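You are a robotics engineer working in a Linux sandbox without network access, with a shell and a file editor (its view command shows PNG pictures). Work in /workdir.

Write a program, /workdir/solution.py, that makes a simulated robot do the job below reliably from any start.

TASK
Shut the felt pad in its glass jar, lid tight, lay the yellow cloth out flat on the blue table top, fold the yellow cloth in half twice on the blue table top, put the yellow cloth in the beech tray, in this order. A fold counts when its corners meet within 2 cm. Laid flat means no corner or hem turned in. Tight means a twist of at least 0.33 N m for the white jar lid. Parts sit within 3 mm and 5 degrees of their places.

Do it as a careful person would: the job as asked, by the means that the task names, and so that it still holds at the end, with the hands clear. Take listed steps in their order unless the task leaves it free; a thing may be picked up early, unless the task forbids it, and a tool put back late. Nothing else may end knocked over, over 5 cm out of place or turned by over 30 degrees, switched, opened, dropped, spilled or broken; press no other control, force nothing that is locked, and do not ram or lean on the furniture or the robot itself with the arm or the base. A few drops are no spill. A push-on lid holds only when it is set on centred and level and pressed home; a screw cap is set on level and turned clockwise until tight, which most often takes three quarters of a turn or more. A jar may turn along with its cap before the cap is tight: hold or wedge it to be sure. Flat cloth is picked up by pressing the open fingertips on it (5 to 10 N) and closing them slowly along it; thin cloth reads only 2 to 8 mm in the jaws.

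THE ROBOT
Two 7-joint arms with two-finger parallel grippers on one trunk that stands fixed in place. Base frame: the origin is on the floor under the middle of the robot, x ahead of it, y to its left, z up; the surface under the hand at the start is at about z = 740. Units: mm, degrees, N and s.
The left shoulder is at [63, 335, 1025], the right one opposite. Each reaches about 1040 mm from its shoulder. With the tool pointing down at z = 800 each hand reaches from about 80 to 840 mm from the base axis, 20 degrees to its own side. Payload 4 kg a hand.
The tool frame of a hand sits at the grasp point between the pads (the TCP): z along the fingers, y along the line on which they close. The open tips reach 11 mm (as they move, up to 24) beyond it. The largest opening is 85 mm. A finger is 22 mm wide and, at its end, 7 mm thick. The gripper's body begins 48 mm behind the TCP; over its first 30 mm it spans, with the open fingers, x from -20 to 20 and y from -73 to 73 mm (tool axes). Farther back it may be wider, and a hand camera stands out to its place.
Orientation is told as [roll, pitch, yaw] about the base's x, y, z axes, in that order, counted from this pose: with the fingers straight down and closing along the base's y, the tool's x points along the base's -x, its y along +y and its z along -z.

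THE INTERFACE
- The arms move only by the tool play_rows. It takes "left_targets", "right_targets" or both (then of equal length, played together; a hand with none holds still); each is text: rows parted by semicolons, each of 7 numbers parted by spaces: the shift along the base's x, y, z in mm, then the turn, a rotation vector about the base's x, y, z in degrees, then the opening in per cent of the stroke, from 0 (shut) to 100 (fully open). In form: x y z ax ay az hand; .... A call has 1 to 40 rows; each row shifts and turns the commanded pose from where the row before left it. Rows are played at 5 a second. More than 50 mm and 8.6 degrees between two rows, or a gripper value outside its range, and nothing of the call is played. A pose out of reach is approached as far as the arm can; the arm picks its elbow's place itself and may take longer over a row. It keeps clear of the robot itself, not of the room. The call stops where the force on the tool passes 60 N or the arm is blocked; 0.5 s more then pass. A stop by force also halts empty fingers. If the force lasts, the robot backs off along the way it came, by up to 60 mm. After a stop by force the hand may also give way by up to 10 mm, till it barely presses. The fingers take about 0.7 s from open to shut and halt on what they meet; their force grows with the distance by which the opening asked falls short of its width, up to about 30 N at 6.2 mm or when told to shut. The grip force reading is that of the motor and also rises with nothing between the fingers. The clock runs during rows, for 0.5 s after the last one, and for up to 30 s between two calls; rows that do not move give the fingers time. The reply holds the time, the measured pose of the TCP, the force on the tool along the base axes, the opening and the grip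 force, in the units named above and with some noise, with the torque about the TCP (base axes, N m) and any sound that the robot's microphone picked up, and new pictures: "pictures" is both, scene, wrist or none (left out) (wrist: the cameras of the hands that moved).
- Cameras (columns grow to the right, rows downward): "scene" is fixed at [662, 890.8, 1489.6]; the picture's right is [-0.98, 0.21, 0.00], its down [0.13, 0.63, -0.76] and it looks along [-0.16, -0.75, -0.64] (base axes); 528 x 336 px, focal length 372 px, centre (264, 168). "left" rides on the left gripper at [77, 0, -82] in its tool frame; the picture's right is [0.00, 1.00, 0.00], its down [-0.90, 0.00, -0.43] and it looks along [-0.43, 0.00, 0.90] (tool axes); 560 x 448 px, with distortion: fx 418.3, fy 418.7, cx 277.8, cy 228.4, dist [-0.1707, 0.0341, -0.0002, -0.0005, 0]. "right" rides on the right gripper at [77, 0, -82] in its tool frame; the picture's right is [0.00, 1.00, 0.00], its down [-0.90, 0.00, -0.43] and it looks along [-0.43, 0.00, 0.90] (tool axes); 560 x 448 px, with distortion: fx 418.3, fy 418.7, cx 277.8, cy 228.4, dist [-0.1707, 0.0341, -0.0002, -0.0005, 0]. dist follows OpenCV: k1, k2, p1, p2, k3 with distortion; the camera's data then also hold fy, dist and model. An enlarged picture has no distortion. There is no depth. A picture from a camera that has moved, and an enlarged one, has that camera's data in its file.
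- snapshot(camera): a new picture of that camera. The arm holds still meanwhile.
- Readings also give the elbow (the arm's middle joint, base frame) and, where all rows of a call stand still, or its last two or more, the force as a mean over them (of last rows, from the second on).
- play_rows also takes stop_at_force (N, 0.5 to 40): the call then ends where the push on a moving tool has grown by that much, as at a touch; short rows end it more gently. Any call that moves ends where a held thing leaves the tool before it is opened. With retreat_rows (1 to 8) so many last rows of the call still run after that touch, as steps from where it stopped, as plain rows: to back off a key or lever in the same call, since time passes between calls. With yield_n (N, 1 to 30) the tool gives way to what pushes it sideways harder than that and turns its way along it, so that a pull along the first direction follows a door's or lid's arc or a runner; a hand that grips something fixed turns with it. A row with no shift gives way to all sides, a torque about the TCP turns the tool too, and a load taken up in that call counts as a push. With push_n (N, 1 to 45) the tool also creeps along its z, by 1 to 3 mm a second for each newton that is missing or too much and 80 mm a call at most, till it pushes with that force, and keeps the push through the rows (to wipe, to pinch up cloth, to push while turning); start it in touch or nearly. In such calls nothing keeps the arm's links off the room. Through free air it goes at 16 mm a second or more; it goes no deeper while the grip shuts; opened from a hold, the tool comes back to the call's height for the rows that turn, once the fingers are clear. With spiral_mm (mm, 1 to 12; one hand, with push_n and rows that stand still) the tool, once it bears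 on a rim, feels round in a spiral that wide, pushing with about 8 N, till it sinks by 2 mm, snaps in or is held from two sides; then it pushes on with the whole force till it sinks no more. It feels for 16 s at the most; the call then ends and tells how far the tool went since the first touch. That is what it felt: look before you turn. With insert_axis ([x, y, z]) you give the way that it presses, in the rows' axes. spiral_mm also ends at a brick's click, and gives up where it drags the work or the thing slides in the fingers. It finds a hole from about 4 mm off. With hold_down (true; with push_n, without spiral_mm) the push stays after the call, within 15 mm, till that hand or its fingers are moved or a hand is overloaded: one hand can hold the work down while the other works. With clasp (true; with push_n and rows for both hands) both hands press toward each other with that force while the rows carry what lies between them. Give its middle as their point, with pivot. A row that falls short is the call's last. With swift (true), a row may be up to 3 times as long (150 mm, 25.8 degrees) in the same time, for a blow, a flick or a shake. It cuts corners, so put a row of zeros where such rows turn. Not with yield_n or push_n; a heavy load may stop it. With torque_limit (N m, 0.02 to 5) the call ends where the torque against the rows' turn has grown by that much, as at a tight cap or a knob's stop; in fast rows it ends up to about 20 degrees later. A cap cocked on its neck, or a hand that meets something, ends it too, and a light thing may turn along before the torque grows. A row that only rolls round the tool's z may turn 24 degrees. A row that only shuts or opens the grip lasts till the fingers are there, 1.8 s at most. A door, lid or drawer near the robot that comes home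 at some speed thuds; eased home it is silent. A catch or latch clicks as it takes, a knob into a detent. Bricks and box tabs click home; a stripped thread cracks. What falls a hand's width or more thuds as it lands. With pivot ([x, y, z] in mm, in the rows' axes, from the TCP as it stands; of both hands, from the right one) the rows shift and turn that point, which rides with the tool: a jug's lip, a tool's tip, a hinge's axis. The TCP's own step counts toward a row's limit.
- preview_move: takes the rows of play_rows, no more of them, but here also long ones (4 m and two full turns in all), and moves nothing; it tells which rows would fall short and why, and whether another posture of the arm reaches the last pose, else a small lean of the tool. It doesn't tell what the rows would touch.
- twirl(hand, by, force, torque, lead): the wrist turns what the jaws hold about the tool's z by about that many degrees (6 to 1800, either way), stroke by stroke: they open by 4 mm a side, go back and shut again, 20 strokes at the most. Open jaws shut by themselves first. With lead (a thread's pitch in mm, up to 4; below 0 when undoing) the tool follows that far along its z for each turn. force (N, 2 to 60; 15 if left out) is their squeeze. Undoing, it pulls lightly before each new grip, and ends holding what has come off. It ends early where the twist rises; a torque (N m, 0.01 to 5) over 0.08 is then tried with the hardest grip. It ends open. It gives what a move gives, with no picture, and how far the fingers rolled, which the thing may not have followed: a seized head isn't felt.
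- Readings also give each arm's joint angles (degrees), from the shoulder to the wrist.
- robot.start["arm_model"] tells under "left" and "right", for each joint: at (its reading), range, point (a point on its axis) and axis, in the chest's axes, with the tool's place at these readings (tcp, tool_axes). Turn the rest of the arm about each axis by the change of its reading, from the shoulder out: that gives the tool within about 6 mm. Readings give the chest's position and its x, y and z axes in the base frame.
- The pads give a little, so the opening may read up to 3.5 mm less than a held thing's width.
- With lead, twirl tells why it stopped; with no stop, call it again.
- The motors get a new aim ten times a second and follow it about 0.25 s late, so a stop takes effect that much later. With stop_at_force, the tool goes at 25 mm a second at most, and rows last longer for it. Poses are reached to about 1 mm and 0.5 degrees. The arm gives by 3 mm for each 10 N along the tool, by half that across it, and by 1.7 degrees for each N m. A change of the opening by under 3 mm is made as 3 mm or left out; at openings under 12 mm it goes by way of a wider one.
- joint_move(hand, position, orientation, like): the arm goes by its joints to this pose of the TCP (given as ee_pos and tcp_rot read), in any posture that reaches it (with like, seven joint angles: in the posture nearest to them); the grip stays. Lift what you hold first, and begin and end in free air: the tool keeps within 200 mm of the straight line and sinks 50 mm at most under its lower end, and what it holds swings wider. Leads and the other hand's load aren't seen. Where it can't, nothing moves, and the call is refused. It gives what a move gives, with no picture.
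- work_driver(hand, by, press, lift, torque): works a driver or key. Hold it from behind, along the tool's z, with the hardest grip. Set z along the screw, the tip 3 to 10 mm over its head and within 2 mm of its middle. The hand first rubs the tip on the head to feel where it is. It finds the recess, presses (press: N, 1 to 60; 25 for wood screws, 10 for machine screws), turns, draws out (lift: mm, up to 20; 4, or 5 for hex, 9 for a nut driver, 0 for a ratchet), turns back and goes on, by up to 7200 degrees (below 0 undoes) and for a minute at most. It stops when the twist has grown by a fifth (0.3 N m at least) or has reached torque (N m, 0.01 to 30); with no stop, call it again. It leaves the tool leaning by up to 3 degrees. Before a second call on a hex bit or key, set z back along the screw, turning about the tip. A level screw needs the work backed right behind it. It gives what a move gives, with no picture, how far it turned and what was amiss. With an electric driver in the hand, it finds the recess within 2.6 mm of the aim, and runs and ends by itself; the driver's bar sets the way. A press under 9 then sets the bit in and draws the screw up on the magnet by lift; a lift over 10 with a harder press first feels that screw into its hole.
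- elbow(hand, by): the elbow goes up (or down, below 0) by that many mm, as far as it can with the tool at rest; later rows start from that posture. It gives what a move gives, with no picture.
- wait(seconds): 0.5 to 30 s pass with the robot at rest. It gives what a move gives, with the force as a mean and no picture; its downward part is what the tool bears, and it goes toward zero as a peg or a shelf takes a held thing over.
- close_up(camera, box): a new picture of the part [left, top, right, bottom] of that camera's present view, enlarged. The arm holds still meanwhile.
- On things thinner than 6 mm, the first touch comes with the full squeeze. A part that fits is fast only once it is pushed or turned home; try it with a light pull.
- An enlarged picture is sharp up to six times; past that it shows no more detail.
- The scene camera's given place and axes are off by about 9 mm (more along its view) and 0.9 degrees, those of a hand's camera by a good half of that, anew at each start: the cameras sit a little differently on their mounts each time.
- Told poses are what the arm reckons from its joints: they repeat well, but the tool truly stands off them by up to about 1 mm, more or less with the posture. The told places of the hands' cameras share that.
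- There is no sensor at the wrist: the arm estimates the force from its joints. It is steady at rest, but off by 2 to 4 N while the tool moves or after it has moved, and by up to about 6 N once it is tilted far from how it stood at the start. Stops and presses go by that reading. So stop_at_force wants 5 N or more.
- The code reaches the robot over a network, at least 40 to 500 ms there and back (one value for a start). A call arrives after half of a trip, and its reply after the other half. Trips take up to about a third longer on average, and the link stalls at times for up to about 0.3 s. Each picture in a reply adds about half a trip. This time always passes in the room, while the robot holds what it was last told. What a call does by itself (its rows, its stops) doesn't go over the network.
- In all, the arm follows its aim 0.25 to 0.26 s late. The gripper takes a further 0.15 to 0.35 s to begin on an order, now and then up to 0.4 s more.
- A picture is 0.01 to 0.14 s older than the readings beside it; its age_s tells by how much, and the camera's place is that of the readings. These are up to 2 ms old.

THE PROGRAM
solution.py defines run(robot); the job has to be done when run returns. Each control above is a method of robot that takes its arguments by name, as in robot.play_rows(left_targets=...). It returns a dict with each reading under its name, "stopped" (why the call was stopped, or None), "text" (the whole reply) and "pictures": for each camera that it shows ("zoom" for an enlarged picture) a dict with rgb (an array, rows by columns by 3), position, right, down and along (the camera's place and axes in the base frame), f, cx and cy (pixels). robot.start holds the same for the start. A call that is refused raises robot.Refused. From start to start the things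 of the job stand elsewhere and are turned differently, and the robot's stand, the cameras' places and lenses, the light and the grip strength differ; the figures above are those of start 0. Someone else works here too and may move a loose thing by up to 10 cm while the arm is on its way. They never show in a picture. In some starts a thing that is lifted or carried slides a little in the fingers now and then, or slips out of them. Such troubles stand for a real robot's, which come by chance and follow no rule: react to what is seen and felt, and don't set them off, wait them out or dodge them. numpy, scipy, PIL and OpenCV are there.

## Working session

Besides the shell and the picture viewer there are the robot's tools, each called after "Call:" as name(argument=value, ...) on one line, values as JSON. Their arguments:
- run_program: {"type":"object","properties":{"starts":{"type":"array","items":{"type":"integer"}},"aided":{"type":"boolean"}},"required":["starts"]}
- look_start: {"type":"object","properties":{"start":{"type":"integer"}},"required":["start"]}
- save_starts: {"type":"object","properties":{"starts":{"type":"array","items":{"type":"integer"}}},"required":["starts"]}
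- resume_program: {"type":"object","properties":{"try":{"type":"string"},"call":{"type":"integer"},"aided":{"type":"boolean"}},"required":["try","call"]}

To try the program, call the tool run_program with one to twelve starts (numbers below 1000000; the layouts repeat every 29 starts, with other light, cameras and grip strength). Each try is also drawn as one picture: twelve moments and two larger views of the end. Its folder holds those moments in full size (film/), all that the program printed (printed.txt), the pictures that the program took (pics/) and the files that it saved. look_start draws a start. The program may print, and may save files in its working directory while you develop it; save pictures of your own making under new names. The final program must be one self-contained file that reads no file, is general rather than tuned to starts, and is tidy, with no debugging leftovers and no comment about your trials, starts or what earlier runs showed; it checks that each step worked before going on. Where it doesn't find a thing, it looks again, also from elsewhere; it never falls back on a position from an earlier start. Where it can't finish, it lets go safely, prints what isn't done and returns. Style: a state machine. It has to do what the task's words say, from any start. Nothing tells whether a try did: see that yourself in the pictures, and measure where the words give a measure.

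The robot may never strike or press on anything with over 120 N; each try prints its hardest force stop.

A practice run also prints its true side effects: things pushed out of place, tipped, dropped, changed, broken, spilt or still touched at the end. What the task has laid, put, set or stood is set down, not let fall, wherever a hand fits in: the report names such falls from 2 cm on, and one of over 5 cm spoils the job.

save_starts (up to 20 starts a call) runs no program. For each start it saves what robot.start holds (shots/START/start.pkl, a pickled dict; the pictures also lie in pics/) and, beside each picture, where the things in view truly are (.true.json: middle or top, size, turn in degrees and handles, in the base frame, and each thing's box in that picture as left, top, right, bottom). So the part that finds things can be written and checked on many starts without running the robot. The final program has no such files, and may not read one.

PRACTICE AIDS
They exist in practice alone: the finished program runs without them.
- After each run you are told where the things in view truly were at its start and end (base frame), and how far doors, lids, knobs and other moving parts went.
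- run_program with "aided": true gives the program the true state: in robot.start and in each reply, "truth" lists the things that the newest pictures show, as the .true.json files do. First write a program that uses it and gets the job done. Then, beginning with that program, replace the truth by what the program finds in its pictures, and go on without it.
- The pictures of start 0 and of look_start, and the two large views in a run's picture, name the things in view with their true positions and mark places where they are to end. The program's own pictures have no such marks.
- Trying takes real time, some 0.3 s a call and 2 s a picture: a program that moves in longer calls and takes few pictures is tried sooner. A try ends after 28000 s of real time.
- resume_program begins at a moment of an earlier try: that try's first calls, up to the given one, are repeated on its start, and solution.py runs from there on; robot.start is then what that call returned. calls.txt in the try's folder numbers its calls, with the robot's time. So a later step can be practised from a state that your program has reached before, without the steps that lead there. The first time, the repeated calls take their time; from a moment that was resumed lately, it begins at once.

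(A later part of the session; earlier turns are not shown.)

```bash
cd /workdir; cat src/b_view.py src/c_shape.py
```

```text
# ---------------------------------------------------------------- pictures

class View:
    """A picture with its camera. `mount` corrects the told camera: a shift (mm) and a turn (degrees) in its axes."""

    def __init__(self, picture, mount=np.zeros(6), cast=(0.0, 0.0)):
        self.picture, self.cast = picture, np.array(cast, np.float32)
        told = np.array([picture["right"], picture["down"], picture["along"]], float).T
        self.position = np.asarray(picture["position"], float) + told @ mount[:3]
        self.axes = told @ cv2.Rodrigues(np.radians(mount[3:]))[0]
        self.lens = np.array([[picture["f"], 0.0, picture["cx"]], [0.0, picture.get("fy", picture["f"]), picture["cy"]],
                              [0.0, 0.0, 1.0]])
        self.distortion = np.array(picture.get("dist", np.zeros(5)), float)

    def pixels(self, points):
        """Where these points show in the picture."""
        local = (np.asarray(points, float) - self.position) @ self.axes
        plane = np.clip(local[..., :2] / np.maximum(local[..., 2:], 1e-3), -1.5, 1.5)
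        x, y, r2 = plane[..., 0], plane[..., 1], (plane ** 2).sum(-1)
        k1, k2, p1, p2, k3 = self.distortion
        scale = 1.0 + r2 * (k1 + r2 * (k2 + r2 * k3))
        bent = np.stack([x * scale + 2 * p1 * x * y + p2 * (r2 + 2 * x * x),
                         y * scale + p1 * (r2 + 2 * y * y) + 2 * p2 * x * y], -1)
        return np.where(r2[..., None] < 1.5, bent * np.diag(self.lens)[:2] + self.lens[:2, 2] - 0.5, -1e3)

    def ground(self, pixels, z):
        """Where the rays through these pixels meet the level z."""
        plane = cv2.undistortPoints(np.asarray(pixels, float).reshape(-1, 1, 2) + 0.5, self.lens, self.distortion)[:, 0]
        rays = np.column_stack([plane, np.ones(len(plane))]) @ self.axes.T
        return (self.position + rays * (z - self.position[2]) / np.minimum(rays[:, 2:], -1e-3))[:, :2]

    def sample(self, image, xy, z):
        """The image's values at a grid of places on the level z; zero where the picture ends."""
        places = np.concatenate([xy, np.full(xy.shape[:-1] + (1,), z)], -1)
        return cv2.remap(image.astype(np.float32), self.pixels(places).astype(np.float32), None, cv2.INTER_LINEAR)

    @cached_property
    def logs(self):
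        return np.log(cv2.GaussianBlur(self.picture["rgb"].astype(np.float32), (0, 0), 0.7) + 4.0)

    @cached_property
    def tints(self):
        """How red (against green) and how yellow (green against blue) each pixel is; grey has neither."""
        return -np.diff(self.logs, axis=2) - self.cast

    @cached_property
    def light(self):
        """Brightness on a log scale, counted from that of the blue top."""
        light = self.logs.mean(2)
        return light - np.median(light[self.blue] if self.blue.any() else light)

    @cached_property
    def blue(self):
        return (self.tints.sum(2) < -0.42) & (self.picture["rgb"][..., 2] > 35)

    @cached_property
    def yellow(self):
        red, yellow = self.tints.transpose(2, 0, 1)
        return (yellow > 0.22) & (red < 0.42 * yellow) & (red > -0.05) & (self.light > -1.3)

    @cached_property
    def wooden(self):
        red, yellow = self.tints.transpose(2, 0, 1)
        return (yellow > 0.18) & (red >= 0.42 * yellow) & (self.light > -1.0)

    @cached_property
    def orange(self):
        return self.wooden & (self.tints.sum(2) > 0.68)

    @cached_property
    def white(self):
        return (np.abs(self.tints).max(2) < 0.14) & (self.light > 0.45)

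    @cached_property
    def hidden(self):
        """Where the black fingers or the picture's border hide the top."""
        grey = (np.abs(self.tints).max(2) < 0.2) & (self.light < 0.3)
        grey = ndimage.binary_opening(grey, iterations=2)
        labels = ndimage.label(grey)[0]
        hidden = np.isin(labels, labels[-3][labels[-3] > 0])
        hidden[[0, -1]] = hidden[:, [0, -1]] = True
        return hidden

    def colour_cast(self):
        """The camera's cast, told by the blue top; None if too little of it shows."""
        if self.blue.sum() < 6000:
            return None
        return self.cast + np.median(self.tints[self.blue], axis=0) - BLUE_TINTS


def blobs(mask, least=20):
    """The outlines of a mask's patches in pixels, the largest first."""
    outlines = cv2.findContours(mask.astype(np.uint8), cv2.RETR_EXTERNAL, cv2.CHAIN_APPROX_NONE)[0]
    return [outline[:, 0] for outline in sorted(outlines, key=cv2.contourArea, reverse=True)
            if cv2.contourArea(outline) >= least]


@dataclass(frozen=True)
class Disc:
    """A round thing: the level at which it is looked for and its radius there, its outer radius and its height,
    the TCP's level for gripping it, and the opening asked for then."""
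    name: str
    level: float
    mark: float
    radius: float
    height: float
    grip: float
    squeeze: float


JAR = Disc("jar", TOP + 60.0, 25.3, 29.0, 60.0, TOP + 48.0, 0.0)
PAD = Disc("pad", TOP + 14.0, 17.0, 17.0, 24.0, TOP + 37.0, 27.0)
LID = Disc("lid", TOP + 13.5, 29.0, 29.3, 14.0, TOP + 23.0, 0.0)
SHUT_JAR = Disc("shut jar", TOP + 63.0, 29.0, 29.3, 66.0, TOP + 48.0, 0.0)
SHOWN = {JAR: 0.36, PAD: 0.3, LID: 0.5, SHUT_JAR: 0.5}  # the least score of a thing that is there


def find_disc(view, disc, table, near=None, within=130.0):
    """The middle of the jar's dark rim, the white lid or the orange pad, and how well it shows (0 to 1)."""
    step = 1.0 if near is None else 0.5
    xy = (table if near is None else Patch(near, table.u, np.full(2, within))).grid(step, 45.0)
    r = np.hypot(*np.meshgrid(*[np.arange(-44.0, 44.1, step)] * 2)).astype(np.float32)
    if disc is JAR:
        size = int(9 / step) | 1
        lines = cv2.morphologyEx(view.sample(view.light, xy, disc.level), cv2.MORPH_BLACKHAT, np.ones((size, size)))
        image, inner = np.clip(lines / 0.35, 0.0, 1.0), np.exp(-((r - disc.mark) / 1.2) ** 2)
        outer = ((np.abs(r - disc.mark) > 4.0) & (np.abs(r - disc.mark) < 9.0)).astype(np.float32)
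    else:
        image = view.sample(view.orange if disc is PAD else view.white, xy, disc.level)
        inner, outer = (r < disc.mark).astype(np.float32), ((r > disc.mark) & (r < disc.mark + 12.0)).astype(np.float32)
    score = cv2.filter2D(image, -1, inner / inner.sum() - outer / outer.sum())
    score[(np.abs(table.local(xy)) > table.half - 8.0).any(-1)] = 0.0
    best = np.unravel_index(score.argmax(), score.shape)
    weights = np.clip(score - 0.9 * score[best], 0.0, None) * (np.linalg.norm(xy - xy[best], axis=-1) < 12.0) + 1e-12
    return (xy * weights[..., None]).sum((0, 1)) / weights.sum(), float(score[best])


def find_tray(view, table):
    """The tray by its rim, or None if it does not show whole."""
    xy = table.grid(2.0, 30.0)
    wood = ndimage.binary_fill_holes(view.sample(view.wooden, xy, TRAY_RIM) > 0.5)
    found = blobs(cv2.morphologyEx(wood.astype(np.uint8), cv2.MORPH_OPEN,
                                   cv2.getStructuringElement(cv2.MORPH_ELLIPSE, (31, 31))))
    tray = Patch.around(xy[found[0][:, 1], found[0][:, 0]]) if found else None
    return replace(tray, half=TRAY_HALF) if tray and np.abs(tray.half - TRAY_HALF).max() < 15.0 else None


@dataclass
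class Corner:
    """A place on the cloth's outline to take it by: the way along the edge to be held, the way into the cloth,
    and the best angle between the latter and the line on which the fingers close."""
    point: np.ndarray
    along: np.ndarray
    inward: np.ndarray
    angle: float = 0.0
    inset: float = 9.0


@dataclass
class Outline:
    """The cloth's outline, anticlockwise at steps of 2 mm, and whether all of it showed."""
    points: np.ndarray
    whole: bool = True

    @staticmethod
    def through(points, whole=True):
        points = np.vstack([points, points[:1]])
        lengths = np.concatenate([[0.0], np.cumsum(np.linalg.norm(np.diff(points, axis=0), axis=1))])
        marks = np.arange(0.0, lengths[-1], 2.0)
        return Outline(np.column_stack([np.interp(marks, lengths, points[:, k]) for k in (0, 1)]), whole)

    @staticmethod
    def find(view, table, level=TOP + 2.0):
        xy = table.grid(1.0, 60.0)
        yellow = ndimage.binary_closing(view.yellow, iterations=2)
        yellow &= ndimage.binary_dilation(ndimage.binary_erosion(yellow, iterations=2), iterations=5)
        found = blobs(view.sample(yellow, xy, level) > 0.5, least=2500)
        if not found:
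            return None
        rows, columns = found[0][::-1, 1], found[0][::-1, 0]
        hidden = view.sample(ndimage.binary_dilation(view.hidden, iterations=3), xy[rows, columns][None], level)[0] > 0
        on_top = (np.abs(table.local(xy[rows, columns])) < table.half - 8.0).all(1)
        points = ndimage.gaussian_filter1d(xy[rows, columns], 1.2, axis=0, mode="wrap")
        return Outline.through(points, not (hidden & on_top).any())

    @property
    def share(self):
        """The part of the cloth's full area that the outline encloses."""
        return cv2.contourArea(self.points.astype(np.float32)) / CLOTH.prod()

    @property
    def middle(self):
        moments = cv2.moments(self.points.astype(np.float32))
        return np.array([moments["m10"], moments["m01"]]) / moments["m00"]

    def depth(self, xy):
        """How far inside of the outline a place lies."""
        return cv2.pointPolygonTest(self.points.astype(np.float32), (float(xy[0]), float(xy[1])), True)

    def stretch(self, index, sense, start, end):
        """The points from start to end mm on from the index, forward (sense 1) or back (sense -1)."""
        return self.points[(index + sense * np.arange(int(start / 2), int(end / 2) + 1)) % len(self.points)]

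    def way(self, index, sense, start=6.0, end=36.0):
        """The way that the outline takes from the index."""
        run = self.stretch(index, sense, start, end)
        return unit(run[len(run) // 2:].mean(0) - run[:len(run) // 2].mean(0))

    def angle(self, index):
        """The inner angle of the outline at the index."""
        return (bearing(self.way(index, -1)) - bearing(self.way(index, 1))) % 360.0

    def tips(self):
        """The indices of the outline's outer corners."""
        before, after = self.points - np.roll(self.points, 7, 0), np.roll(self.points, -7, 0) - self.points
        turns = wrap(np.degrees(np.arctan2(after[:, 1], after[:, 0]) - np.arctan2(before[:, 1], before[:, 0])))
        return np.flatnonzero((turns > 26.0) & (turns == ndimage.maximum_filter1d(turns, 17, mode="wrap")))

    def straight(self, index, sense):
        """For how many mm the outline runs on from the index without a bend."""
        run = self.stretch(index, sense, 0.0, 410.0) - self.points[index]
        bows = np.abs(run @ left_of(units(run).T)) * (np.arange(len(run))[:, None] <= np.arange(len(run)))
        bent = bows.max(0) > 4.0 + 0.035 * np.linalg.norm(run, axis=1)
        return 2.0 * (np.argmax(bent) - 1 if bent.any() else len(run) - 1)

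    def corner(self, first, second):
        """The corner that points out between two ways at right angles, by the stretches of outline next to it."""
        index = int((self.points @ (first + second)).argmax())
        near = self.stretch(index, 1, -40.0, 40.0)
        return first * np.percentile(near @ first, 88) + second * np.percentile(near @ second, 88)

    def corners(self):
        """The four corners of a roughly square-cornered outline, anticlockwise, starting with a long side."""
        box = Patch.around(self.points)
        return np.array([self.corner(box.u * i, box.v * j) for i, j in ((-1, -1), (1, -1), (1, 1), (-1, 1))])


def sides_of(corners):
    return np.linalg.norm(np.roll(corners, -1, 0) - corners, axis=1)


def side_corners(corners, k):
    """The two corners of the side from the k-th corner of a rectangle to the next."""
    along = unit(corners[(k + 1) % 4] - corners[k])
    return [Corner(corners[k], along, left_of(along)), Corner(corners[(k + 1) % 4], -along, left_of(along))]
```

```bash
cd /workdir; cat src/d_plan.py src/e_cell.py
```

```text
# ---------------------------------------------------------------- planning a lay

PINCH = 50.0  # the opening with which the fingers are set on the cloth
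GATHER = 18.0  # how far the hand follows the outer finger in, so that the inner one stands still
HEM = 57.0  # the cloth between its edge and the inner finger
LEANS = [(a, b) for a in range(-72, 73, 12) for b in range(-60, 61, 12) if np.hypot(a, b) < 74]


@dataclass
class Pinch(Pose):
    """Open fingertips on the cloth: the way that they gather it, the place where they end up holding it,
    and that point of the tool."""
    closing: np.ndarray = None
    point: np.ndarray = None
    tip: np.ndarray = None


def pinch_offers(corner, outline, sense, fussy):
    """Ways to pinch the cloth at a corner, with the camera to one side (sense 1 or -1) of the closing line.
    The hand leans only across that line, so that both fingertips touch."""
    slides = sorted(itertools.product(range(0, 61, 6), range(0, 31, 6)), key=norm)
    offers = []
    for angle in corner.angle + np.array([0.0, 15.0, -15.0, 30.0, -30.0, 45.0, -45.0, 67.0, -67.0, 90.0]):
        c, s = ray(angle)
        closing = c * corner.inward + s * corner.along
        first = corner.point + corner.along * (corner.inset + abs(s) * PINCH / 2) + corner.inward * (7.0 + abs(c) * PINCH / 2)
        spots = (first + a * corner.along + b * corner.inward for a, b in slides)
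        spot = next((p for p in spots if min(outline.depth(p + k * closing * PINCH / 2) for k in (-1, 1)) > 2.0), None)
        if spot is None:
            continue
        heading = bearing(closing) + 90.0 * sense
        for tilt in np.arange(-48.0, 49.0, 8.0):
            edge = -11.0 * np.sign(tilt)
            cost = 0.5 * abs(tilt) + fussy * abs(angle - corner.angle) + 0.5 * norm(spot - first)
            pinch = Pinch(at(spot, TOP + 1.0), heading, ray(heading) * tilt, cost, closing, spot + closing * GATHER,
                          np.array([edge, 0.0, tip_length(0.0)]))
            offers.append(pinch.carrying([edge, 0.0, tip_length(PINCH)]))
    return offers


def pinches(table, corners, outline, fussy):
    """All the sets of pinches, by hand, with which one or two corners can be taken."""
    offers = [{sense: pinch_offers(corner, outline, sense, fussy) for sense in (1, -1)} for corner in corners]
    found = (table.choose({side: offer[sense] for side, offer, sense in zip(sides, offers, senses)}, PINCH)
             for sides in itertools.permutations(SIDES, len(corners))
             for senses in itertools.product((1, -1), repeat=len(corners)))
    return [holds for holds in found if holds]


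def cost_of(poses):
    return sum(pose.cost for pose in poses.values())


@dataclass
class Lane:
    """Where cloth is laid: the hands start above `start` and go along `way`; its trailing edge ends at `edge`."""
    start: np.ndarray
    edge: np.ndarray
    way: np.ndarray
    over_edge: bool
    cost: float


@dataclass
class Lay:
    """What is to be done with the cloth: it is `length` long from the held edge and `width` wide, and is to lie on
    the `floor` within `area`, flat or folded back; the hands may first pull it taut, `span` apart at the most."""
    area: Patch
    length: float
    width: float
    fold: bool = False
    span: float = 0.0
    floor: float = TOP
    fussy: float = 1.0

    @property
    def tail(self):
        return self.length - HEM

    def lanes(self, table):
        area = self.area
        for angle in np.arange(0.0, 360.0, 22.5):
            way = turned(area.u, angle)
            over_edge = bool(self.floor == TOP and way @ table.v > 0.99)
            for drag in (0.0,) if over_edge else (45.0, 15.0):
                length = (0.6 if self.fold else 1.0) * self.length + drag
                slack = area.half - (np.abs(ray(angle)) * length + np.abs(ray(angle + 90.0)) * self.width) / 2
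                if slack.min() < 0.0:
                    continue
                for u, v in itertools.product(*(np.linspace(-s, s, 1 + 2 * int(np.ceil(s / 70))) for s in slack)):
                    edge = area.point(u, v) - way * (length / 2 - drag)
                    back = table.local(edge)[1] + table.half[1] + 22.0 if over_edge else drag
                    cost = (0.0 if over_edge else 50.0 - 0.4 * drag) + 8.0 * (np.abs([u, v]) >= slack).sum()
                    yield Lane(edge - way * back, edge, way, over_edge, cost + 0.01 * np.hypot(u, v))


@dataclass
class Carry:
    """Cloth in one or both hands. The line between them is to be turned by `turn`, and made `spread` times as long."""
    table: Table
    holds: dict
    turn: float
    spread: float = 1.0

    @property
    def middle(self):
        return np.mean([hold.point for hold in self.holds.values()], axis=0)

    @property
    def span(self):
        return 2.0 * norm(next(iter(self.holds.values())).point - self.middle)

    def points(self, middle, part=1.0):
        return {side: middle + turned(hold.point - self.middle, self.turn * part) * self.spread
                for side, hold in self.holds.items()}

    def poses(self, points, z, part=1.0, touching=False):
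        """Poses that hold the cloth at these points; when touching, the fingertips' lowest corner is at z."""
        offers = {}
        for side, hold in self.holds.items():
            heading = hold.heading + self.turn * part
            first = hold.lean @ ray(hold.heading)
            offers[side] = []
            for a, b in LEANS:
                cost = 0.5 * abs(a) + 0.2 * abs(a - first) + (1.5 if touching else 0.7) * abs(b)
                pose = Pose(at(points[side], z), heading, turned(np.array([a, b], float), heading), cost)
                rise = 11.0 * abs(pose.axes[2, 0]) + hold.tip[0] * pose.axes[2, 0] + 8.0 * abs(pose.axes[2, 1])
                offers[side].append(pose.carrying(hold.tip - pose.axes[2] * rise * touching))
        return self.table.choose(offers, PINCH * touching)

    def route(self, marks):
        """Poses for each of the marks, or None if one is out of reach or a wrist would have to unwind on the way."""
        found = []
        for mark in marks:
            poses = self.poses(*mark)
            if not poses or found and any(abs(spin(side, poses[side]) - spin(side, found[-1][side])) > 150.0
                                          for side in poses):
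                return None
            found.append(poses)
        return found

    def lift(self, hub, lay):
        """Up from the top and round, till the cloth hangs free over the hub."""
        height = lay.tail + 70.0
        parts = np.linspace(0.0, 1.0, 2 + int(abs(self.turn) / 30.0 + 1.0))
        return self.route((self.points(self.middle + (hub - self.middle) * part, part),
                           lay.floor + 60.0 + (height - 60.0) * min(1.0, 1.6 * part), part) for part in parts)

    def run(self, lane, lay):
        """From hanging free, down along the lane: to the floor, or for a fold out and back to the fold's top."""
        marks = [(lane.start, lay.tail + 70.0), (lane.start, 200.0 if lane.over_edge else lay.tail + 12.0)]
        if lane.over_edge:
            marks.append((lane.start + lane.way * 170.0, 36.0))
        if lay.fold:
            out = (lay.tail, 24.0) if lane.over_edge else (lay.tail - 55.0, 90.0)
            marks += [(lane.edge + lane.way * s, z) for s, z in (out, (0.6 * lay.tail, 125.0), (0.37 * lay.tail, 125.0))]
        else:
            marks.append((lane.edge + lane.way * (lay.tail - 30.0), 26.0))
        return self.route([(self.points(xy), lay.floor + z) for xy, z in marks] + [self.landing(lane, lay)])

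    def landing(self, lane, lay):
        return self.points(lane.edge + lane.way * (HEM if lay.fold else lay.tail)), lay.floor + 5.0, 1.0, True


def spin(side, pose):
    return wrap(pose.heading - azimuth(side, pose.p))


def strain(side, xy):
    """Roughly how many degrees the hand has to lean to get there."""
    return max(0.0, norm(xy - SHOULDER[side][:2]) - 660.0) / 5.0


@dataclass
class Plan:
    lay: Lay
    carry: Carry
    lane: Lane
    hub: np.ndarray
    lift: list
    run: list
    cost: float


def plan_lay(table, zone, outline, corners, lay, after=None):
    """The cheapest way to take the cloth by the corners and lay it, or None. `after` tells what a lane costs later on.
    The held hem comes out flat only if it lands the same side up as it lay, which is what sets the turn."""
    spots = zone.grid(30.0, -110.0).reshape(-1, 2)
    lanes, queue, lifts, count = list(lay.lanes(table)), [], {}, itertools.count()
    for holds in pinches(table, corners, outline, lay.fussy):
        points = [hold.point for hold in holds.values()]
        body = corners[0].inward if len(points) == 1 else left_of(unit(points[1] - points[0]))
        body = body * np.sign(body @ (outline.middle - points[0]))
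        hub = min(spots, key=lambda xy: max(norm(xy - SHOULDER[side][:2]) for side in holds) + 0.3 * norm(xy - zone.centre))
        for lane in lanes:
            carry = Carry(table, holds, wrap(bearing(lane.way if lay.fold else -lane.way) - bearing(body)))
            wide = replace(carry, spread=max(1.0, lay.span / max(carry.span, 1.0)))
            strains = [strain(side, xy) for middle in (lane.start, lane.edge + lane.way * (lay.tail - 60.0 * lay.fold))
                       for side, xy in wide.points(middle).items()]
            if max(strains) < 75.0 and (len(points) == 1 or abs(carry.turn) < 140.0):
                cost = cost_of(holds) + lane.cost + 0.5 * sum(strains) + abs(carry.turn) / 9.0
                queue.append((cost, next(count), Plan(lay, carry, lane, hub, None, None, cost), wide))
    heapq.heapify(queue)
    for _ in range(400):
        if not queue or sum(bool(item[2].run) for item in queue) > 14:
            break
        cost, _, plan, wide = heapq.heappop(queue)
        if plan.run:
            return plan
        key = (id(plan.carry.holds), round(plan.carry.turn))
        if key not in lifts:
            lifts[key] = wide.poses(wide.points(plan.hub), lay.floor + lay.tail + 70.0) and plan.carry.lift(plan.hub, lay)
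        plan.lift = lifts[key]
        plan.run = plan.lift and wide.run(plan.lane, lay)
        if plan.run and all(abs(spin(side, pose) - spin(side, plan.lift[-1][side])) < 150.0 for side, pose in plan.run[0].items()):
            plan.cost += 0.5 * cost_of(plan.run[-1]) + (after(plan.lane) if after else 0.0)
            heapq.heappush(queue, (plan.cost, next(count), plan, wide))
    return min((plan for _, _, plan, _ in queue if plan.run), key=lambda plan: plan.cost, default=None)


def plan_fold(table, zone, outline, sides, look_ahead):
    """The cheapest fold that takes one of these sides of the cloth over to the opposite one, with that side's
    corners; or None."""
    corners, plans = outline.corners(), []
    lengths = sides_of(corners)
    for k in sides:
        length, width = (lengths[k - 1] + lengths[(k + 1) % 4]) / 2, lengths[k]
        costs = {}

        def next_pinch(lane):
            key = tuple(np.round(np.concatenate([lane.edge / 30.0, lane.way * 10.0])))
            if key not in costs:
                strip = Patch(lane.edge + lane.way * length / 4, left_of(lane.way), np.array([width / 2, length / 4])).corners
                costs[key] = min([cost_of(holds) for end in (1, 3) for holds in
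                                  pinches(table, side_corners(strip, end), Outline(strip), 3.0)], default=500.0)
            return costs[key]

        lay = Lay(zone, length, width, fold=True, fussy=3.0)
        ends = side_corners(corners, k)
        plans.append((plan_lay(table, zone, outline, ends, lay, next_pinch if look_ahead else None), ends))
    return min((found for found in plans if found[0]), key=lambda found: found[0].cost, default=None)


# ---------------------------------------------------------------- looking about

def view_offers(side, target, distance, spin=0.0, aim=(17.0, 0.0), slant=0.0):
    """Poses from which the hand's camera sees the target, as nearly `slant` from straight above as may be."""
    way = azimuth(side, target)
    for angle in np.arange(-16.0, 57.0, 8.0):
        down, out = ray(angle)
        lean = ray(way) * angle + turned(np.array(aim), way + spin)
        if norm(lean) < 66.0:
            yield Pose(target - distance * at(ray(way) * out, -down), way + spin, lean, abs(angle - slant)).carrying(CAMERA)


class Cell:
    """The arms and cameras, and what is known of the top and the things on it."""

    def __init__(self, robot):
        self.arms = Arms(robot)
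        self.mounts = {camera: np.zeros(6) for camera in SIDES + ("scene",)}
        self.casts = {camera: np.zeros(2) for camera in self.mounts}
        self.top = self.tray = self.outline = None
        self.places = {}

    def table(self, without=(), cloth=False):
        """The top with the things that the hands have to keep off."""
        things = [[*xy, TOP + disc.height, disc.radius] for disc, xy in self.places.items() if disc not in without]
        if self.tray:
            rim = Outline.through(replace(self.tray, half=self.tray.half - 4.0).corners).points[::8]
            things += [[*xy, TRAY_RIM, 7.0] for xy in rim]
        if cloth and self.outline:
            spots = np.vstack([self.outline.points[::7], Patch.around(self.outline.points).grid(25.0).reshape(-1, 2)])
            depths = [self.outline.depth(xy) for xy in spots]
            things += [[*xy, TOP + min(25.0 + 1.2 * depth, 85.0), min(depth, 17.0) + 1.0]
                       for xy, depth in zip(spots, depths) if depth > -1.0]
        return replace(self.top, things=np.reshape(things, (-1, 4)))

    def nearer(self, xy):
        return min(SIDES, key=lambda side: norm(xy - SHOULDER[side][:2]))

    def view(self, camera):
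        """The camera's picture from the newest reply, or else a new one."""
        picture = (self.arms.reply.get("pictures") or {}).get(camera)
        if picture is None:
            picture = self.arms.call("snapshot", camera=camera)["pictures"][camera]
        cast = View(picture, cast=self.casts[camera]).colour_cast()
        if cast is not None:
            self.casts[camera] = cast
        return View(picture, self.mounts[camera], self.casts[camera])

    def travel(self, goals, gap=STROKE, pictures="none"):
        """Takes empty hands to their goals by way of free air; a hand without a goal is sent to rest."""
        away = [side for side in SIDES if side not in goals and norm(self.arms.pose(side).p - rest_pose(side).p) > 20.0]
        ways = {side: [Step(self.top.clear(self.arms.pose(side))), Step(self.top.clear(goal), gap), Step(goal), Step(rows=2)]
                for side, goal in goals.items()}
        if away:
            self.arms.go({side: [Step(self.top.clear(self.arms.pose(side))), Step(rest_pose(side), STROKE)] for side in away},
                         tolerance=15.0)
        if ways:
            self.arms.go(ways, pictures=pictures)

    def look(self, side, target, distance, **how):
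        """The view of a hand's camera on the target from this far."""
        pose = self.table().first(side, view_offers(side, target, distance, **how))
        if pose is None or pose.p[2] < TOP + 110.0:
            raise Trouble("a place can't be looked at")
        self.travel({side: pose}, pictures="wrist")
        return self.view(side)

    def find_top(self):
        """A first idea of the blue top, from the fixed camera."""
        view = self.view("scene")
        found = blobs(ndimage.binary_opening(view.blue), least=3000)
        if not found:
            raise Trouble("the blue top does not show")
        self.top = Table.around(view.ground(found[0], TOP))

    def survey(self, shift=0.0):
        """Looks over the whole top, and measures it and the tray. Returns the views."""
        views = []
        for part in (0.5, 0.0, -0.55):
            xy = self.top.point(part * self.top.half[0] + shift, 0.0)
            views.append(self.look(self.nearer(xy), at(xy, TOP), 620.0, slant=8.0 + abs(shift) / 8.0))
        edges = [view.ground(blob, TOP) for view in views for blob in blobs(ndimage.binary_opening(view.blue, iterations=2), 1500)]
        self.top = Table.around(np.vstack([edge for edge in edges if self.top.margin(edge.mean(0)) > 0.0]))
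        self.tray = next(filter(None, (find_tray(view, self.top) for view in views)), self.tray)
        outlines = list(filter(None, (Outline.find(view, self.top) for view in views)))
        self.outline = max(outlines, key=lambda outline: (outline.whole, outline.share), default=None)
        return views

    def search(self, discs):
        """Looks for these things all over the top, from other places each time, till all have shown."""
        for shift in (0.0, -110.0, 110.0):
            views = self.survey(shift)
            found = {disc: max((find_disc(view, disc, self.top) for view in views), key=lambda hit: hit[1]) for disc in discs}
            self.places = {disc: xy for disc, (xy, score) in found.items() if score > SHOWN[disc]}
            if len(self.places) == len(discs) and self.tray:
                return True
        return False

    def spot(self, disc, view, within=130.0):
        """Looks for the thing near its last place; notes and returns how far it has gone, or raises Trouble."""
        xy, score = find_disc(view, disc, self.top, self.places[disc], within)
        if score < SHOWN[disc]:
            raise Trouble(f"the {disc.name} does not show where it was")
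        gone, self.places[disc] = norm(xy - self.places[disc]), xy
        return gone

    def calibrate(self, side, known):
        """Finds how the hand's camera truly sits, from views of the jar's rim; `known`: the jar's place is known well."""
        sights = []
        for distance, spin_by, aim in ((520.0, 0.0, (12.0, 20.0)), (520.0, 0.0, (12.0, -20.0)), (230.0, -60.0, (8.0, -12.0)),
                                       (230.0, 0.0, (34.0, 0.0)), (230.0, 60.0, (8.0, 12.0))):
            for further in (0.0, 70.0, 140.0, 210.0):
                pose = self.table().first(side, view_offers(side, at(self.places[JAR], JAR.level), distance + further, spin_by, aim))
                if pose and pose.p[2] > TOP + 125.0:
                    self.travel({side: pose}, pictures="wrist")
                    view = self.view(side)
                    xy, score = find_disc(view, JAR, self.top, self.places[JAR], 40.0)
                    if score > SHOWN[JAR]:
                        sights.append((view.picture, view.pixels(at(xy, JAR.level)), 0.5 + (distance + further) / 700.0))
                    break

        def misfit(x):
            misses = [(View(picture, x[:6]).ground(pixel, JAR.level)[0] - self.places[JAR] - x[6:]) / spread
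                      for picture, pixel, spread in sights]
            return np.concatenate(misses + [x[:3] / 4.0, x[3:6] / 0.4, x[6:] / (1.0 if known else 30.0)])

        fit = least_squares(misfit, np.zeros(8))
        if len(sights) < 3 or np.abs(fit.fun[:-8]).max() > 3.5:
            raise Trouble(f"the views of the jar from the {side} hand do not agree")
        self.mounts[side], self.places[JAR] = fit.x[:6], self.places[JAR] + fit.x[6:]

    def look_at_cloth(self, near):
        """The cloth's whole outline, seen from above; it is looked for round `near` first."""
        side, best = self.nearer(near), None
        for hand, distance, spin_by in ((side, 620.0, 0.0), (side, 680.0, 0.0), (side, 680.0, 40.0), (OTHER[side], 680.0, 0.0)):
            outline = Outline.find(self.look(hand, at(near, TOP), distance, spin=spin_by, aim=(20.0, 0.0), slant=8.0), self.top)
            if outline:
                best, near = outline, Patch.around(outline.points).centre
                if outline.whole:
                    break
        if best is None:
            self.survey()
            best = self.outline
        if best is None:
            raise Trouble("the cloth does not show")
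        self.outline = best
        return best

    def let_go(self):
        """Sets down whatever the hands may hold, opens them and takes them up."""
        arms = self.arms
        shut = [side for side in SIDES if arms.asked[side] < arms.gap(side) - 1.0]
        if shut and self.top:
            inward = max(60.0 - self.top.half[1] - self.top.local(arms.pose(side).p)[1] for side in shut)
            if inward > 45.0:
                arms.play({side: [Step(arms.pose(side).shifted(at(self.top.v * (inward + 60.0), 0.0)), speed=100.0)] for side in shut})
            for side in shut:
                pose = arms.pose(side)
                arms.play({side: [Step(pose.raised(min(0.0, TOP + 27.0 - pose.p[2])), speed=100.0)]}, stop_at_force=7.0)
        arms.play({side: [Step(gap=min(STROKE, max(arms.gap(side) + 22.0, PINCH)), rows=5, ramp=True)] for side in SIDES})
        low = [side for side in SIDES if arms.pose(side).p[2] < TRAVEL]
        if low:
            arms.play({side: [Step(arms.pose(side).shifted(-45.0 * arms.pose(side).axes[:, 2] + 10.0 * UP), speed=100.0),
                              Step(arms.pose(side).shifted(-45.0 * arms.pose(side).axes[:, 2] + 110.0 * UP))] for side in low})
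```

```bash
cd /workdir; cat src/f_jar.py src/h_job.py
```

```text
# ---------------------------------------------------------------- the jar

ON_RIM = TOP + 76.0  # the TCP's level when the lid that it holds sits level on the jar
ON_LID = TOP + 73.0  # and for gripping the lid once it is screwed down
TWIST = 0.6


class JarWork:
    """One hand, the worker, moves the round things; the other holds the jar while its lid is tightened."""

    def __init__(self, cell):
        self.cell, self.arms = cell, cell.arms
        self.hand = cell.nearer(np.mean(list(cell.places.values()), axis=0))

    def grips(self, disc, xy, tilts, z=None):
        """The best pose for the worker on a round thing at xy, leaning only about the line on which the fingers close."""
        way = azimuth(self.hand, xy)
        offers = [Pose(at(xy, (z or disc.grip) + 11.0 * abs(ray(tilt)[1]) * (disc is LID)), way + spin_by,
                       ray(way + spin_by) * tilt, 3.0 * abs(tilt) + abs(spin_by) / 30.0)
                  for spin_by in range(-135, 136, 15) for tilt in tilts]
        return self.cell.table((disc,), cloth=True).first(self.hand, offers, opening(disc))

    def take(self, disc, tilts=(0.0,)):
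        """Grips the thing, after a last look from just above it."""
        cell, side = self.cell, self.hand
        for _ in range(4):
            pose = self.grips(disc, cell.places[disc], tilts)
            if pose is None:
                raise Trouble(f"the {disc.name} can't be gripped where it is")
            cell.travel({side: pose.raised(95.0)}, pictures="wrist")
            if cell.spot(disc, cell.view(side)) < 8.0:
                break
        else:
            raise Trouble(f"the {disc.name} does not keep still")
        pose = replace(pose, p=at(cell.places[disc], pose.p[2]))
        self.arms.go({side: [Step(pose.raised(TOP + disc.height + 28.0 - pose.p[2]), opening(disc), rows=3)]})
        if self.arms.play({side: [Step(pose, speed=100.0)]}, stop_at_force=8.0):
            raise Trouble(f"the fingers met something on the way to the {disc.name}")
        self.arms.play({side: [Step(gap=disc.squeeze, rows=5, ramp=True), Step(rows=2)]})
        self.check_hold(disc)

    def check_hold(self, disc):
        if not disc.squeeze + 1.0 < self.arms.gap(self.hand) < 2.0 * disc.radius + 4.0 or (
                self.arms.gap(self.hand) < 1.5 * disc.radius):
            raise Trouble(f"the {disc.name} is not in the fingers")

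    def heights(self, disc, points):
        """How far the thing has to be lifted at each of the points to clear the others."""
        things = self.cell.table((disc,), cloth=True).things
        near = cdist(points, things[:, :2]) < things[:, 3] + disc.radius + 22.0
        return np.where(near, things[:, 2] - TOP + 14.0, 8.0).max(1, initial=8.0)

    def carry(self, disc, goal, pictures="none"):
        """Takes the held thing to the goal, no higher than it has to be."""
        side, start = self.hand, self.arms.pose(self.hand)
        parts = np.linspace(0.0, 1.0, 2 + int(norm(goal.p[:2] - start.p[:2]) / 22.0))
        points = start.p[:2] + parts[:, None] * (goal.p[:2] - start.p[:2])
        lifts = ndimage.maximum_filter1d(self.heights(disc, points), 3)
        steps = []
        for part, xy, lift in zip(parts, points, lifts):
            heading = azimuth(side, xy) + spin(side, start) + part * (spin(side, goal) - spin(side, start))
            steps.append(Step(Pose(at(xy, start.p[2] + lift), heading, turned(start.lean, heading - start.heading)), speed=150.0))
        self.arms.go({side: steps + [Step(goal, speed=150.0), Step(rows=2)]}, pictures=pictures)
        self.check_hold(disc)

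    def set_down(self, disc, xy):
        """Carries the held thing to xy and stands it on the top."""
        side, held = self.hand, self.arms.pose(self.hand)
        goal = self.grips(disc, xy, (held.lean @ ray(held.heading),))
        if goal is None:
            raise Trouble(f"the {disc.name} can't be set down")
        self.carry(disc, goal.raised(8.0))
        self.arms.play({side: [Step(goal.raised(-1.5), speed=60.0)]}, stop_at_force=6.0)
        self.cell.places[disc] = xy
        self.release(disc)

    def release(self, disc, pictures="none"):
        self.arms.go({self.hand: [Step(gap=opening(disc), rows=5, ramp=True), Step(rows=1),
                                  Step(self.arms.pose(self.hand).raised(95.0), speed=150.0), Step(rows=2)]}, pictures=pictures)

    def spots(self, disc, wish):
        """Free places on the top for the thing, in the order of the wish, and of the way there being low and short."""
        cell, here = self.cell, self.cell.places[disc]
        things = cell.table((disc,), cloth=True).things
        spots = cell.top.grid(20.0, -disc.radius - 10.0).reshape(-1, 2)
        room = (cdist(spots, things[:, :2]) - things[:, 3]).min(1, initial=500.0) - disc.radius
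        spots = spots[(room > 28.0) & np.array([cell.tray.margin(xy) < 0.0 for xy in spots])]
        climbs = [self.heights(disc, np.linspace(here, xy, 12)[2:]).max() for xy in spots]
        return spots[np.argsort([wish(xy) + 0.3 * norm(xy - here) + 4.0 * climb for xy, climb in zip(spots, climbs)])]

    def move(self, disc, fits, wish=lambda xy: 0.0):
        """Moves the thing to the best free place that fits. Tells whether there was one."""
        pose = self.grips(disc, self.cell.places[disc], TILTS)
        if pose is None:
            return False
        tilt = pose.lean @ ray(pose.heading)
        xy = next((xy for xy in self.spots(disc, wish) if fits(xy) and self.grips(disc, xy, (tilt,))), None)
        if xy is None:
            return False
        self.take(disc, (tilt,))
        self.set_down(disc, xy)
        return True

    def fetch(self, disc):
        """Brings the thing to where it can be gripped from straight above, if it isn't there. Tells whether it is now."""
        def upright(xy):
            return self.grips(disc, xy, (0.0,)) is not None

        return upright(self.cell.places[disc]) or self.move(disc, upright, lambda xy: 8.0 * strain(self.hand, xy))

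    def holding(self, xy):
        """Poses for tightening a jar at xy: the worker's on the lid, and the other hand's round the glass; or None."""
        holder, way = OTHER[self.hand], azimuth(OTHER[self.hand], xy)
        if strain(self.hand, xy) > 6.0 or strain(holder, xy) > 66.0 or self.cell.top.local(xy)[1] > self.cell.top.half[1] - 135.0:
            return None
        table = self.cell.table(tuple(self.cell.places), cloth=True)
        for off in (0.0, 12.0, -12.0, 24.0, -24.0, 36.0, -36.0, 48.0, -48.0):
            heading = way + off
            hold = Pose(at(xy - 12.0 * ray(heading), TOP + 32.0), heading, ray(heading) * 71.0)
            turns = [Pose(at(xy, ON_LID), heading + k) for k in (-24.0, 0.0, 24.0)]
            way_in = [hold, hold.shifted(-35.0 * hold.axes[:, 2]), backed_off(hold), backed_off(hold).raised(110.0)]
            (holds, low), (_, high) = table.possible(holder, way_in, STROKE), table.possible(self.hand, turns, STROKE)
            if len(holds) == len(way_in) and len(high) == len(turns) and arm_gaps(low, high, tips=False).min() > 0.0:
                return turns[1], hold
        return None

    def stand_jar(self, jar):
        """Sees to it that the jar stands where both hands can work on it. Tells whether it does."""
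        return bool(self.holding(self.cell.places[jar])) or self.move(jar, self.holding)

    def bring_over_jar(self, disc, z, spin_by):
        """Carries the held thing to just short of the jar, looks where that stands, and returns the pose over it."""
        cell, side = self.cell, self.hand
        way = azimuth(side, cell.places[JAR])
        offers = [Pose(at(cell.places[JAR] - 85.0 * ray(way + turn), disc.grip + 16.0), way + turn, cost=abs(turn - spin_by))
                  for turn in range(-135, 136, 15)]
        table = cell.table((disc,), cloth=True)
        peek = next(filter(None, (table.first(side, [pose.raised(lift) for pose in offers
                                                     if self.heights(disc, pose.p[None, :2])[0] <= lift + 16.0], 2.0 * disc.radius)
                                  for lift in (0.0, 60.0, 90.0))), None)
        if peek is None:
            raise Trouble("there is no room beside the jar")
        self.carry(disc, peek, pictures="wrist")
        if cell.spot(JAR, cell.view(side)) > 25.0:
            self.set_down(disc, self.spots(disc, lambda xy: 8.0 * strain(side, xy) + norm(xy - peek.p[:2]))[0])
            raise Trouble("the jar has been moved")
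        over = replace(peek, p=at(cell.places[JAR], z))
        self.arms.go({side: [Step(peek.raised(max(0.0, disc.grip + 72.0 - peek.p[2])), speed=150.0),
                             Step(over.raised(max(disc.grip + 72.0, peek.p[2]) - z), speed=150.0)]})
        return over

    def pad_is_in(self):
        places = self.cell.places
        return norm(places[PAD] - places[JAR]) < 16.0

    def put_pad_in(self):
        """The fingers are too wide for the jar's mouth, so they let go of the pad at the rim."""
        cell, side = self.cell, self.hand
        self.take(PAD)
        over = self.bring_over_jar(PAD, TOP + 83.0, 0.0)
        self.arms.play({side: [Step(over, speed=100.0)]}, stop_at_force=6.0)
        self.arms.play({side: [Step(gap=46.0, rows=4, ramp=True), Step(rows=2), Step(self.arms.pose(side).raised(60.0))]})
        cell.places[PAD] = cell.places[JAR]
        view = cell.look(side, at(cell.places[JAR], JAR.level), 240.0)
        cell.spot(JAR, view)
        cell.spot(PAD, view)

    def screw_lid_on(self):
        """Sets the lid on level and turns it clockwise till the jar turns along."""
        cell, arms, side = self.cell, self.arms, self.hand
        self.take(LID)
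        over = self.bring_over_jar(LID, ON_RIM, 90.0)
        arms.play({side: [Step(over.raised(-5.0), speed=60.0)]}, stop_at_force=6.0)
        if arms.pose(side).p[2] > ON_RIM + 3.0:
            arms.go({side: [Step(over.raised(25.0), speed=100.0)]})
            self.set_down(LID, self.spots(LID, lambda xy: 8.0 * strain(side, xy) + norm(xy - over.p[:2]))[0])
            raise Trouble("the lid did not sit level on the jar")
        cell.places = {SHUT_JAR: cell.places[JAR]}
        way, left_to_turn = azimuth(side, over.p), 430.0
        while left_to_turn > 20.0:
            pose = arms.pose(side)
            turn = min(left_to_turn, spin(side, pose) + 140.0)
            stopped = arms.play({side: [Step(replace(pose, heading=pose.heading - turn))]}, push_n=10.0, torque_limit=0.3)
            left_to_turn = 0.0 if stopped else left_to_turn - turn
            if left_to_turn > 20.0:
                again = Pose(at(pose.p, ON_LID + 1.5), way + min(140.0, left_to_turn - 130.0))
                arms.go({side: [Step(gap=72.0, rows=4, ramp=True), Step(again), Step(gap=0.0, rows=4, ramp=True), Step(rows=2)]})
        self.release(LID)

    def tighten(self):
        """Turns the lid stroke by stroke, with the jar held, till it resists. Tells whether it does."""
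        cell, arms, side, holder = self.cell, self.arms, self.hand, OTHER[self.hand]
        on_lid, hold = self.holding(cell.places[SHUT_JAR])
        cell.travel({side: on_lid.raised(130.0).shifted(at(-40.0 * ray(on_lid.heading), 0.0))})
        arms.swing(holder, backed_off(hold).raised(110.0))
        arms.go({holder: [Step(backed_off(hold), STROKE, speed=150.0)]})
        before = cell.places[SHUT_JAR]
        try:
            if cell.spot(SHUT_JAR, cell.view(side)) > 12.0:
                raise Trouble("the jar has been moved")
            on_lid, hold = (pose.shifted(at(cell.places[SHUT_JAR] - before, 0.0)) for pose in (on_lid, hold))
            if arms.play({holder: [Step(hold, speed=100.0)]}, stop_at_force=9.0):
                raise Trouble("the holding hand met something")
            arms.play({holder: [Step(gap=0.0, rows=6, ramp=True), Step(rows=2)]})
            if not 52.0 < arms.gap(holder) < 62.0:
                raise Trouble("the jar is not in the holding hand")
            return self.strokes(on_lid)
        finally:
            arms.play({side: [Step(gap=STROKE, rows=4, ramp=True), Step(on_lid.raised(130.0), speed=150.0)]})
            arms.play({holder: [Step(gap=STROKE, rows=5, ramp=True), Step(rows=1), Step(backed_off(hold), speed=100.0),
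                                Step(backed_off(hold).raised(110.0))]})
            arms.swing(holder, rest_pose(holder))

    def strokes(self, on_lid):
        arms, side = self.arms, self.hand
        first, last = (replace(on_lid, heading=on_lid.heading + turn) for turn in (22.0, -22.0))
        arms.go({side: [Step(first.raised(130.0), 74.0), Step(first.raised(25.0))]})
        if arms.play({side: [Step(first, speed=100.0)]}, stop_at_force=8.0):
            raise Trouble("the fingers met something on the way to the lid")
        for _ in range(12):
            arms.play({side: [Step(gap=0.0, rows=4, ramp=True), Step(rows=3)]})
            self.check_hold(LID)
            before = arms.reply[side + "_moment"][2]
            arms.play({side: [Step(last, rows=14)]}, torque_limit=TWIST)
            if abs(arms.reply[side + "_moment"][2] - before) > 0.75 * TWIST:
                return True
            arms.go({side: [Step(gap=74.0, rows=4, ramp=True), Step(first)]})
        return False

    def park(self):
        """Stands the shut jar at the left end of the top, out of the cloth's way."""
        top = self.cell.top

        def at_end(xy):
            return top.local(xy)[0] < 55.0 - top.half[0]

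        if at_end(self.cell.places[SHUT_JAR]):
            return True
        for tilt in TILTS[::2]:
            xy = next((xy for xy in self.spots(SHUT_JAR, lambda xy: -0.5 * abs(top.local(xy)[1]))
                       if at_end(xy) and self.grips(SHUT_JAR, xy, (tilt,))), None)
            if xy is not None and self.grips(SHUT_JAR, self.cell.places[SHUT_JAR], (tilt,)):
                self.take(SHUT_JAR, (tilt,))
                self.set_down(SHUT_JAR, xy)
                return True
        return False


TILTS = (0.0, 5.0, 10.0, 15.0, 20.0, 25.0, 30.0, 35.0, 40.0)


def opening(disc):
    return min(2.0 * disc.radius + 20.0, STROKE)


def backed_off(pose):
    return pose.shifted(-70.0 * pose.axes[:, 2])


# ---------------------------------------------------------------- the job

class Job:
    """The state machine. Each state does one step, checks it, and names the next state."""

    TRIES = {"begin": 3, "search": 8, "calibrate": 4, "stand_jar": 8, "free_things": 4, "pad": 8, "lid": 8, "tighten": 5,
             "park": 4, "flatten": 30, "first_fold": 8, "second_fold": 8, "stow": 6}

    def __init__(self, robot):
        self.cell = Cell(robot)
        self.cloth = ClothWork(self.cell)
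        self.jar = None
        self.calibrated = []
        self.to_do = ["the pad is not in the jar", "the lid is not tight", "the cloth has not lain flat",
                      "the cloth is not folded twice", "the cloth is not in the tray"]

    def run(self):
        state, tries = "begin", dict.fromkeys(self.TRIES, 0)
        while state and tries[state] < self.TRIES[state]:
            tries[state] += 1
            try:
                state = getattr(self, state)()
            except Trouble as trouble:
                print(f"{state}: {trouble}")
                self.make_safe()
                state = self.after_trouble(state)
        self.make_safe()
        print("Not done: " + "; ".join(self.to_do) if self.to_do else "The job is done.")

    def make_safe(self):
        try:
            self.cell.let_go()
        except Trouble as trouble:
            print(f"letting go: {trouble}")

    def after_trouble(self, state):
        if state in ("calibrate", "stand_jar", "free_things", "pad", "lid", "tighten", "park"):
            return "search"
        return state

    def done(self, text):
        if text in self.to_do:
            self.to_do.remove(text)

    def begin(self):
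        for side in SIDES:
            self.cell.arms.swing(side, rest_pose(side))
        self.cell.arms.reply = dict(self.cell.arms.reply, pictures=None)
        self.cell.find_top()
        return "search"

    def search(self):
        cell = self.cell
        shut = SHUT_JAR in cell.places
        if not cell.search((SHUT_JAR,) if shut else (JAR, PAD, LID)):
            raise Trouble("not all the things show")
        self.jar = self.jar or JarWork(cell)
        if shut:
            return "tighten" if "the lid is not tight" in self.to_do else "park"
        return "calibrate" if not self.calibrated else "stand_jar"

    def calibrate(self):
        side = OTHER[self.jar.hand] if self.calibrated else self.jar.hand
        self.cell.calibrate(side, known=bool(self.calibrated))
        self.calibrated.append(side)
        return "pad" if len(self.calibrated) == 2 else "stand_jar"

    def stand_jar(self):
        if not self.jar.stand_jar(JAR):
            return "free_things"
        return "pad" if len(self.calibrated) == 2 else "calibrate"

    def free_things(self):
        outline = self.cloth.look()
        self.cloth.shove(outline)
        return "search"

    def pad(self):
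        if not self.jar.pad_is_in():
            if not self.jar.fetch(PAD):
                return "free_things"
            self.jar.put_pad_in()
            return "pad"
        self.done("the pad is not in the jar")
        del self.cell.places[PAD]
        return "lid"

    def lid(self):
        if not self.jar.fetch(LID):
            return "free_things"
        self.jar.screw_lid_on()
        return "tighten"

    def tighten(self):
        if not self.jar.stand_jar(SHUT_JAR):
            return "free_things"
        if not self.jar.tighten():
            return "tighten"
        self.done("the lid is not tight")
        return "park"

    def park(self):
        return "flatten" if self.jar.park() else "free_things"

    def flatten(self):
        outline = self.cloth.look()
        if is_flat(outline) and self.cell.top.margin(outline.points) > 0.0:
            self.done("the cloth has not lain flat")
            if self.cloth.fold(outline, range(4), look_ahead=True):
                return "second_fold"
        self.cloth.spread_out(outline)
        return "flatten"

    def second_fold(self):
        outline = self.cloth.look()
        if fold_miss(outline, *self.cloth.size) > 40.0 or not self.cloth.fold(outline, (1, 3), look_ahead=False):
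            return "flatten"
        return "stow"

    def stow(self):
        outline = self.cloth.look()
        if fold_miss(outline, *self.cloth.size) > 40.0:
            return "flatten"
        self.done("the cloth is not folded twice")
        self.cloth.stow(outline)
        self.cloth.look()
        self.done("the cloth is not in the tray")
        return None


def run(robot):
    Job(robot).run()
```

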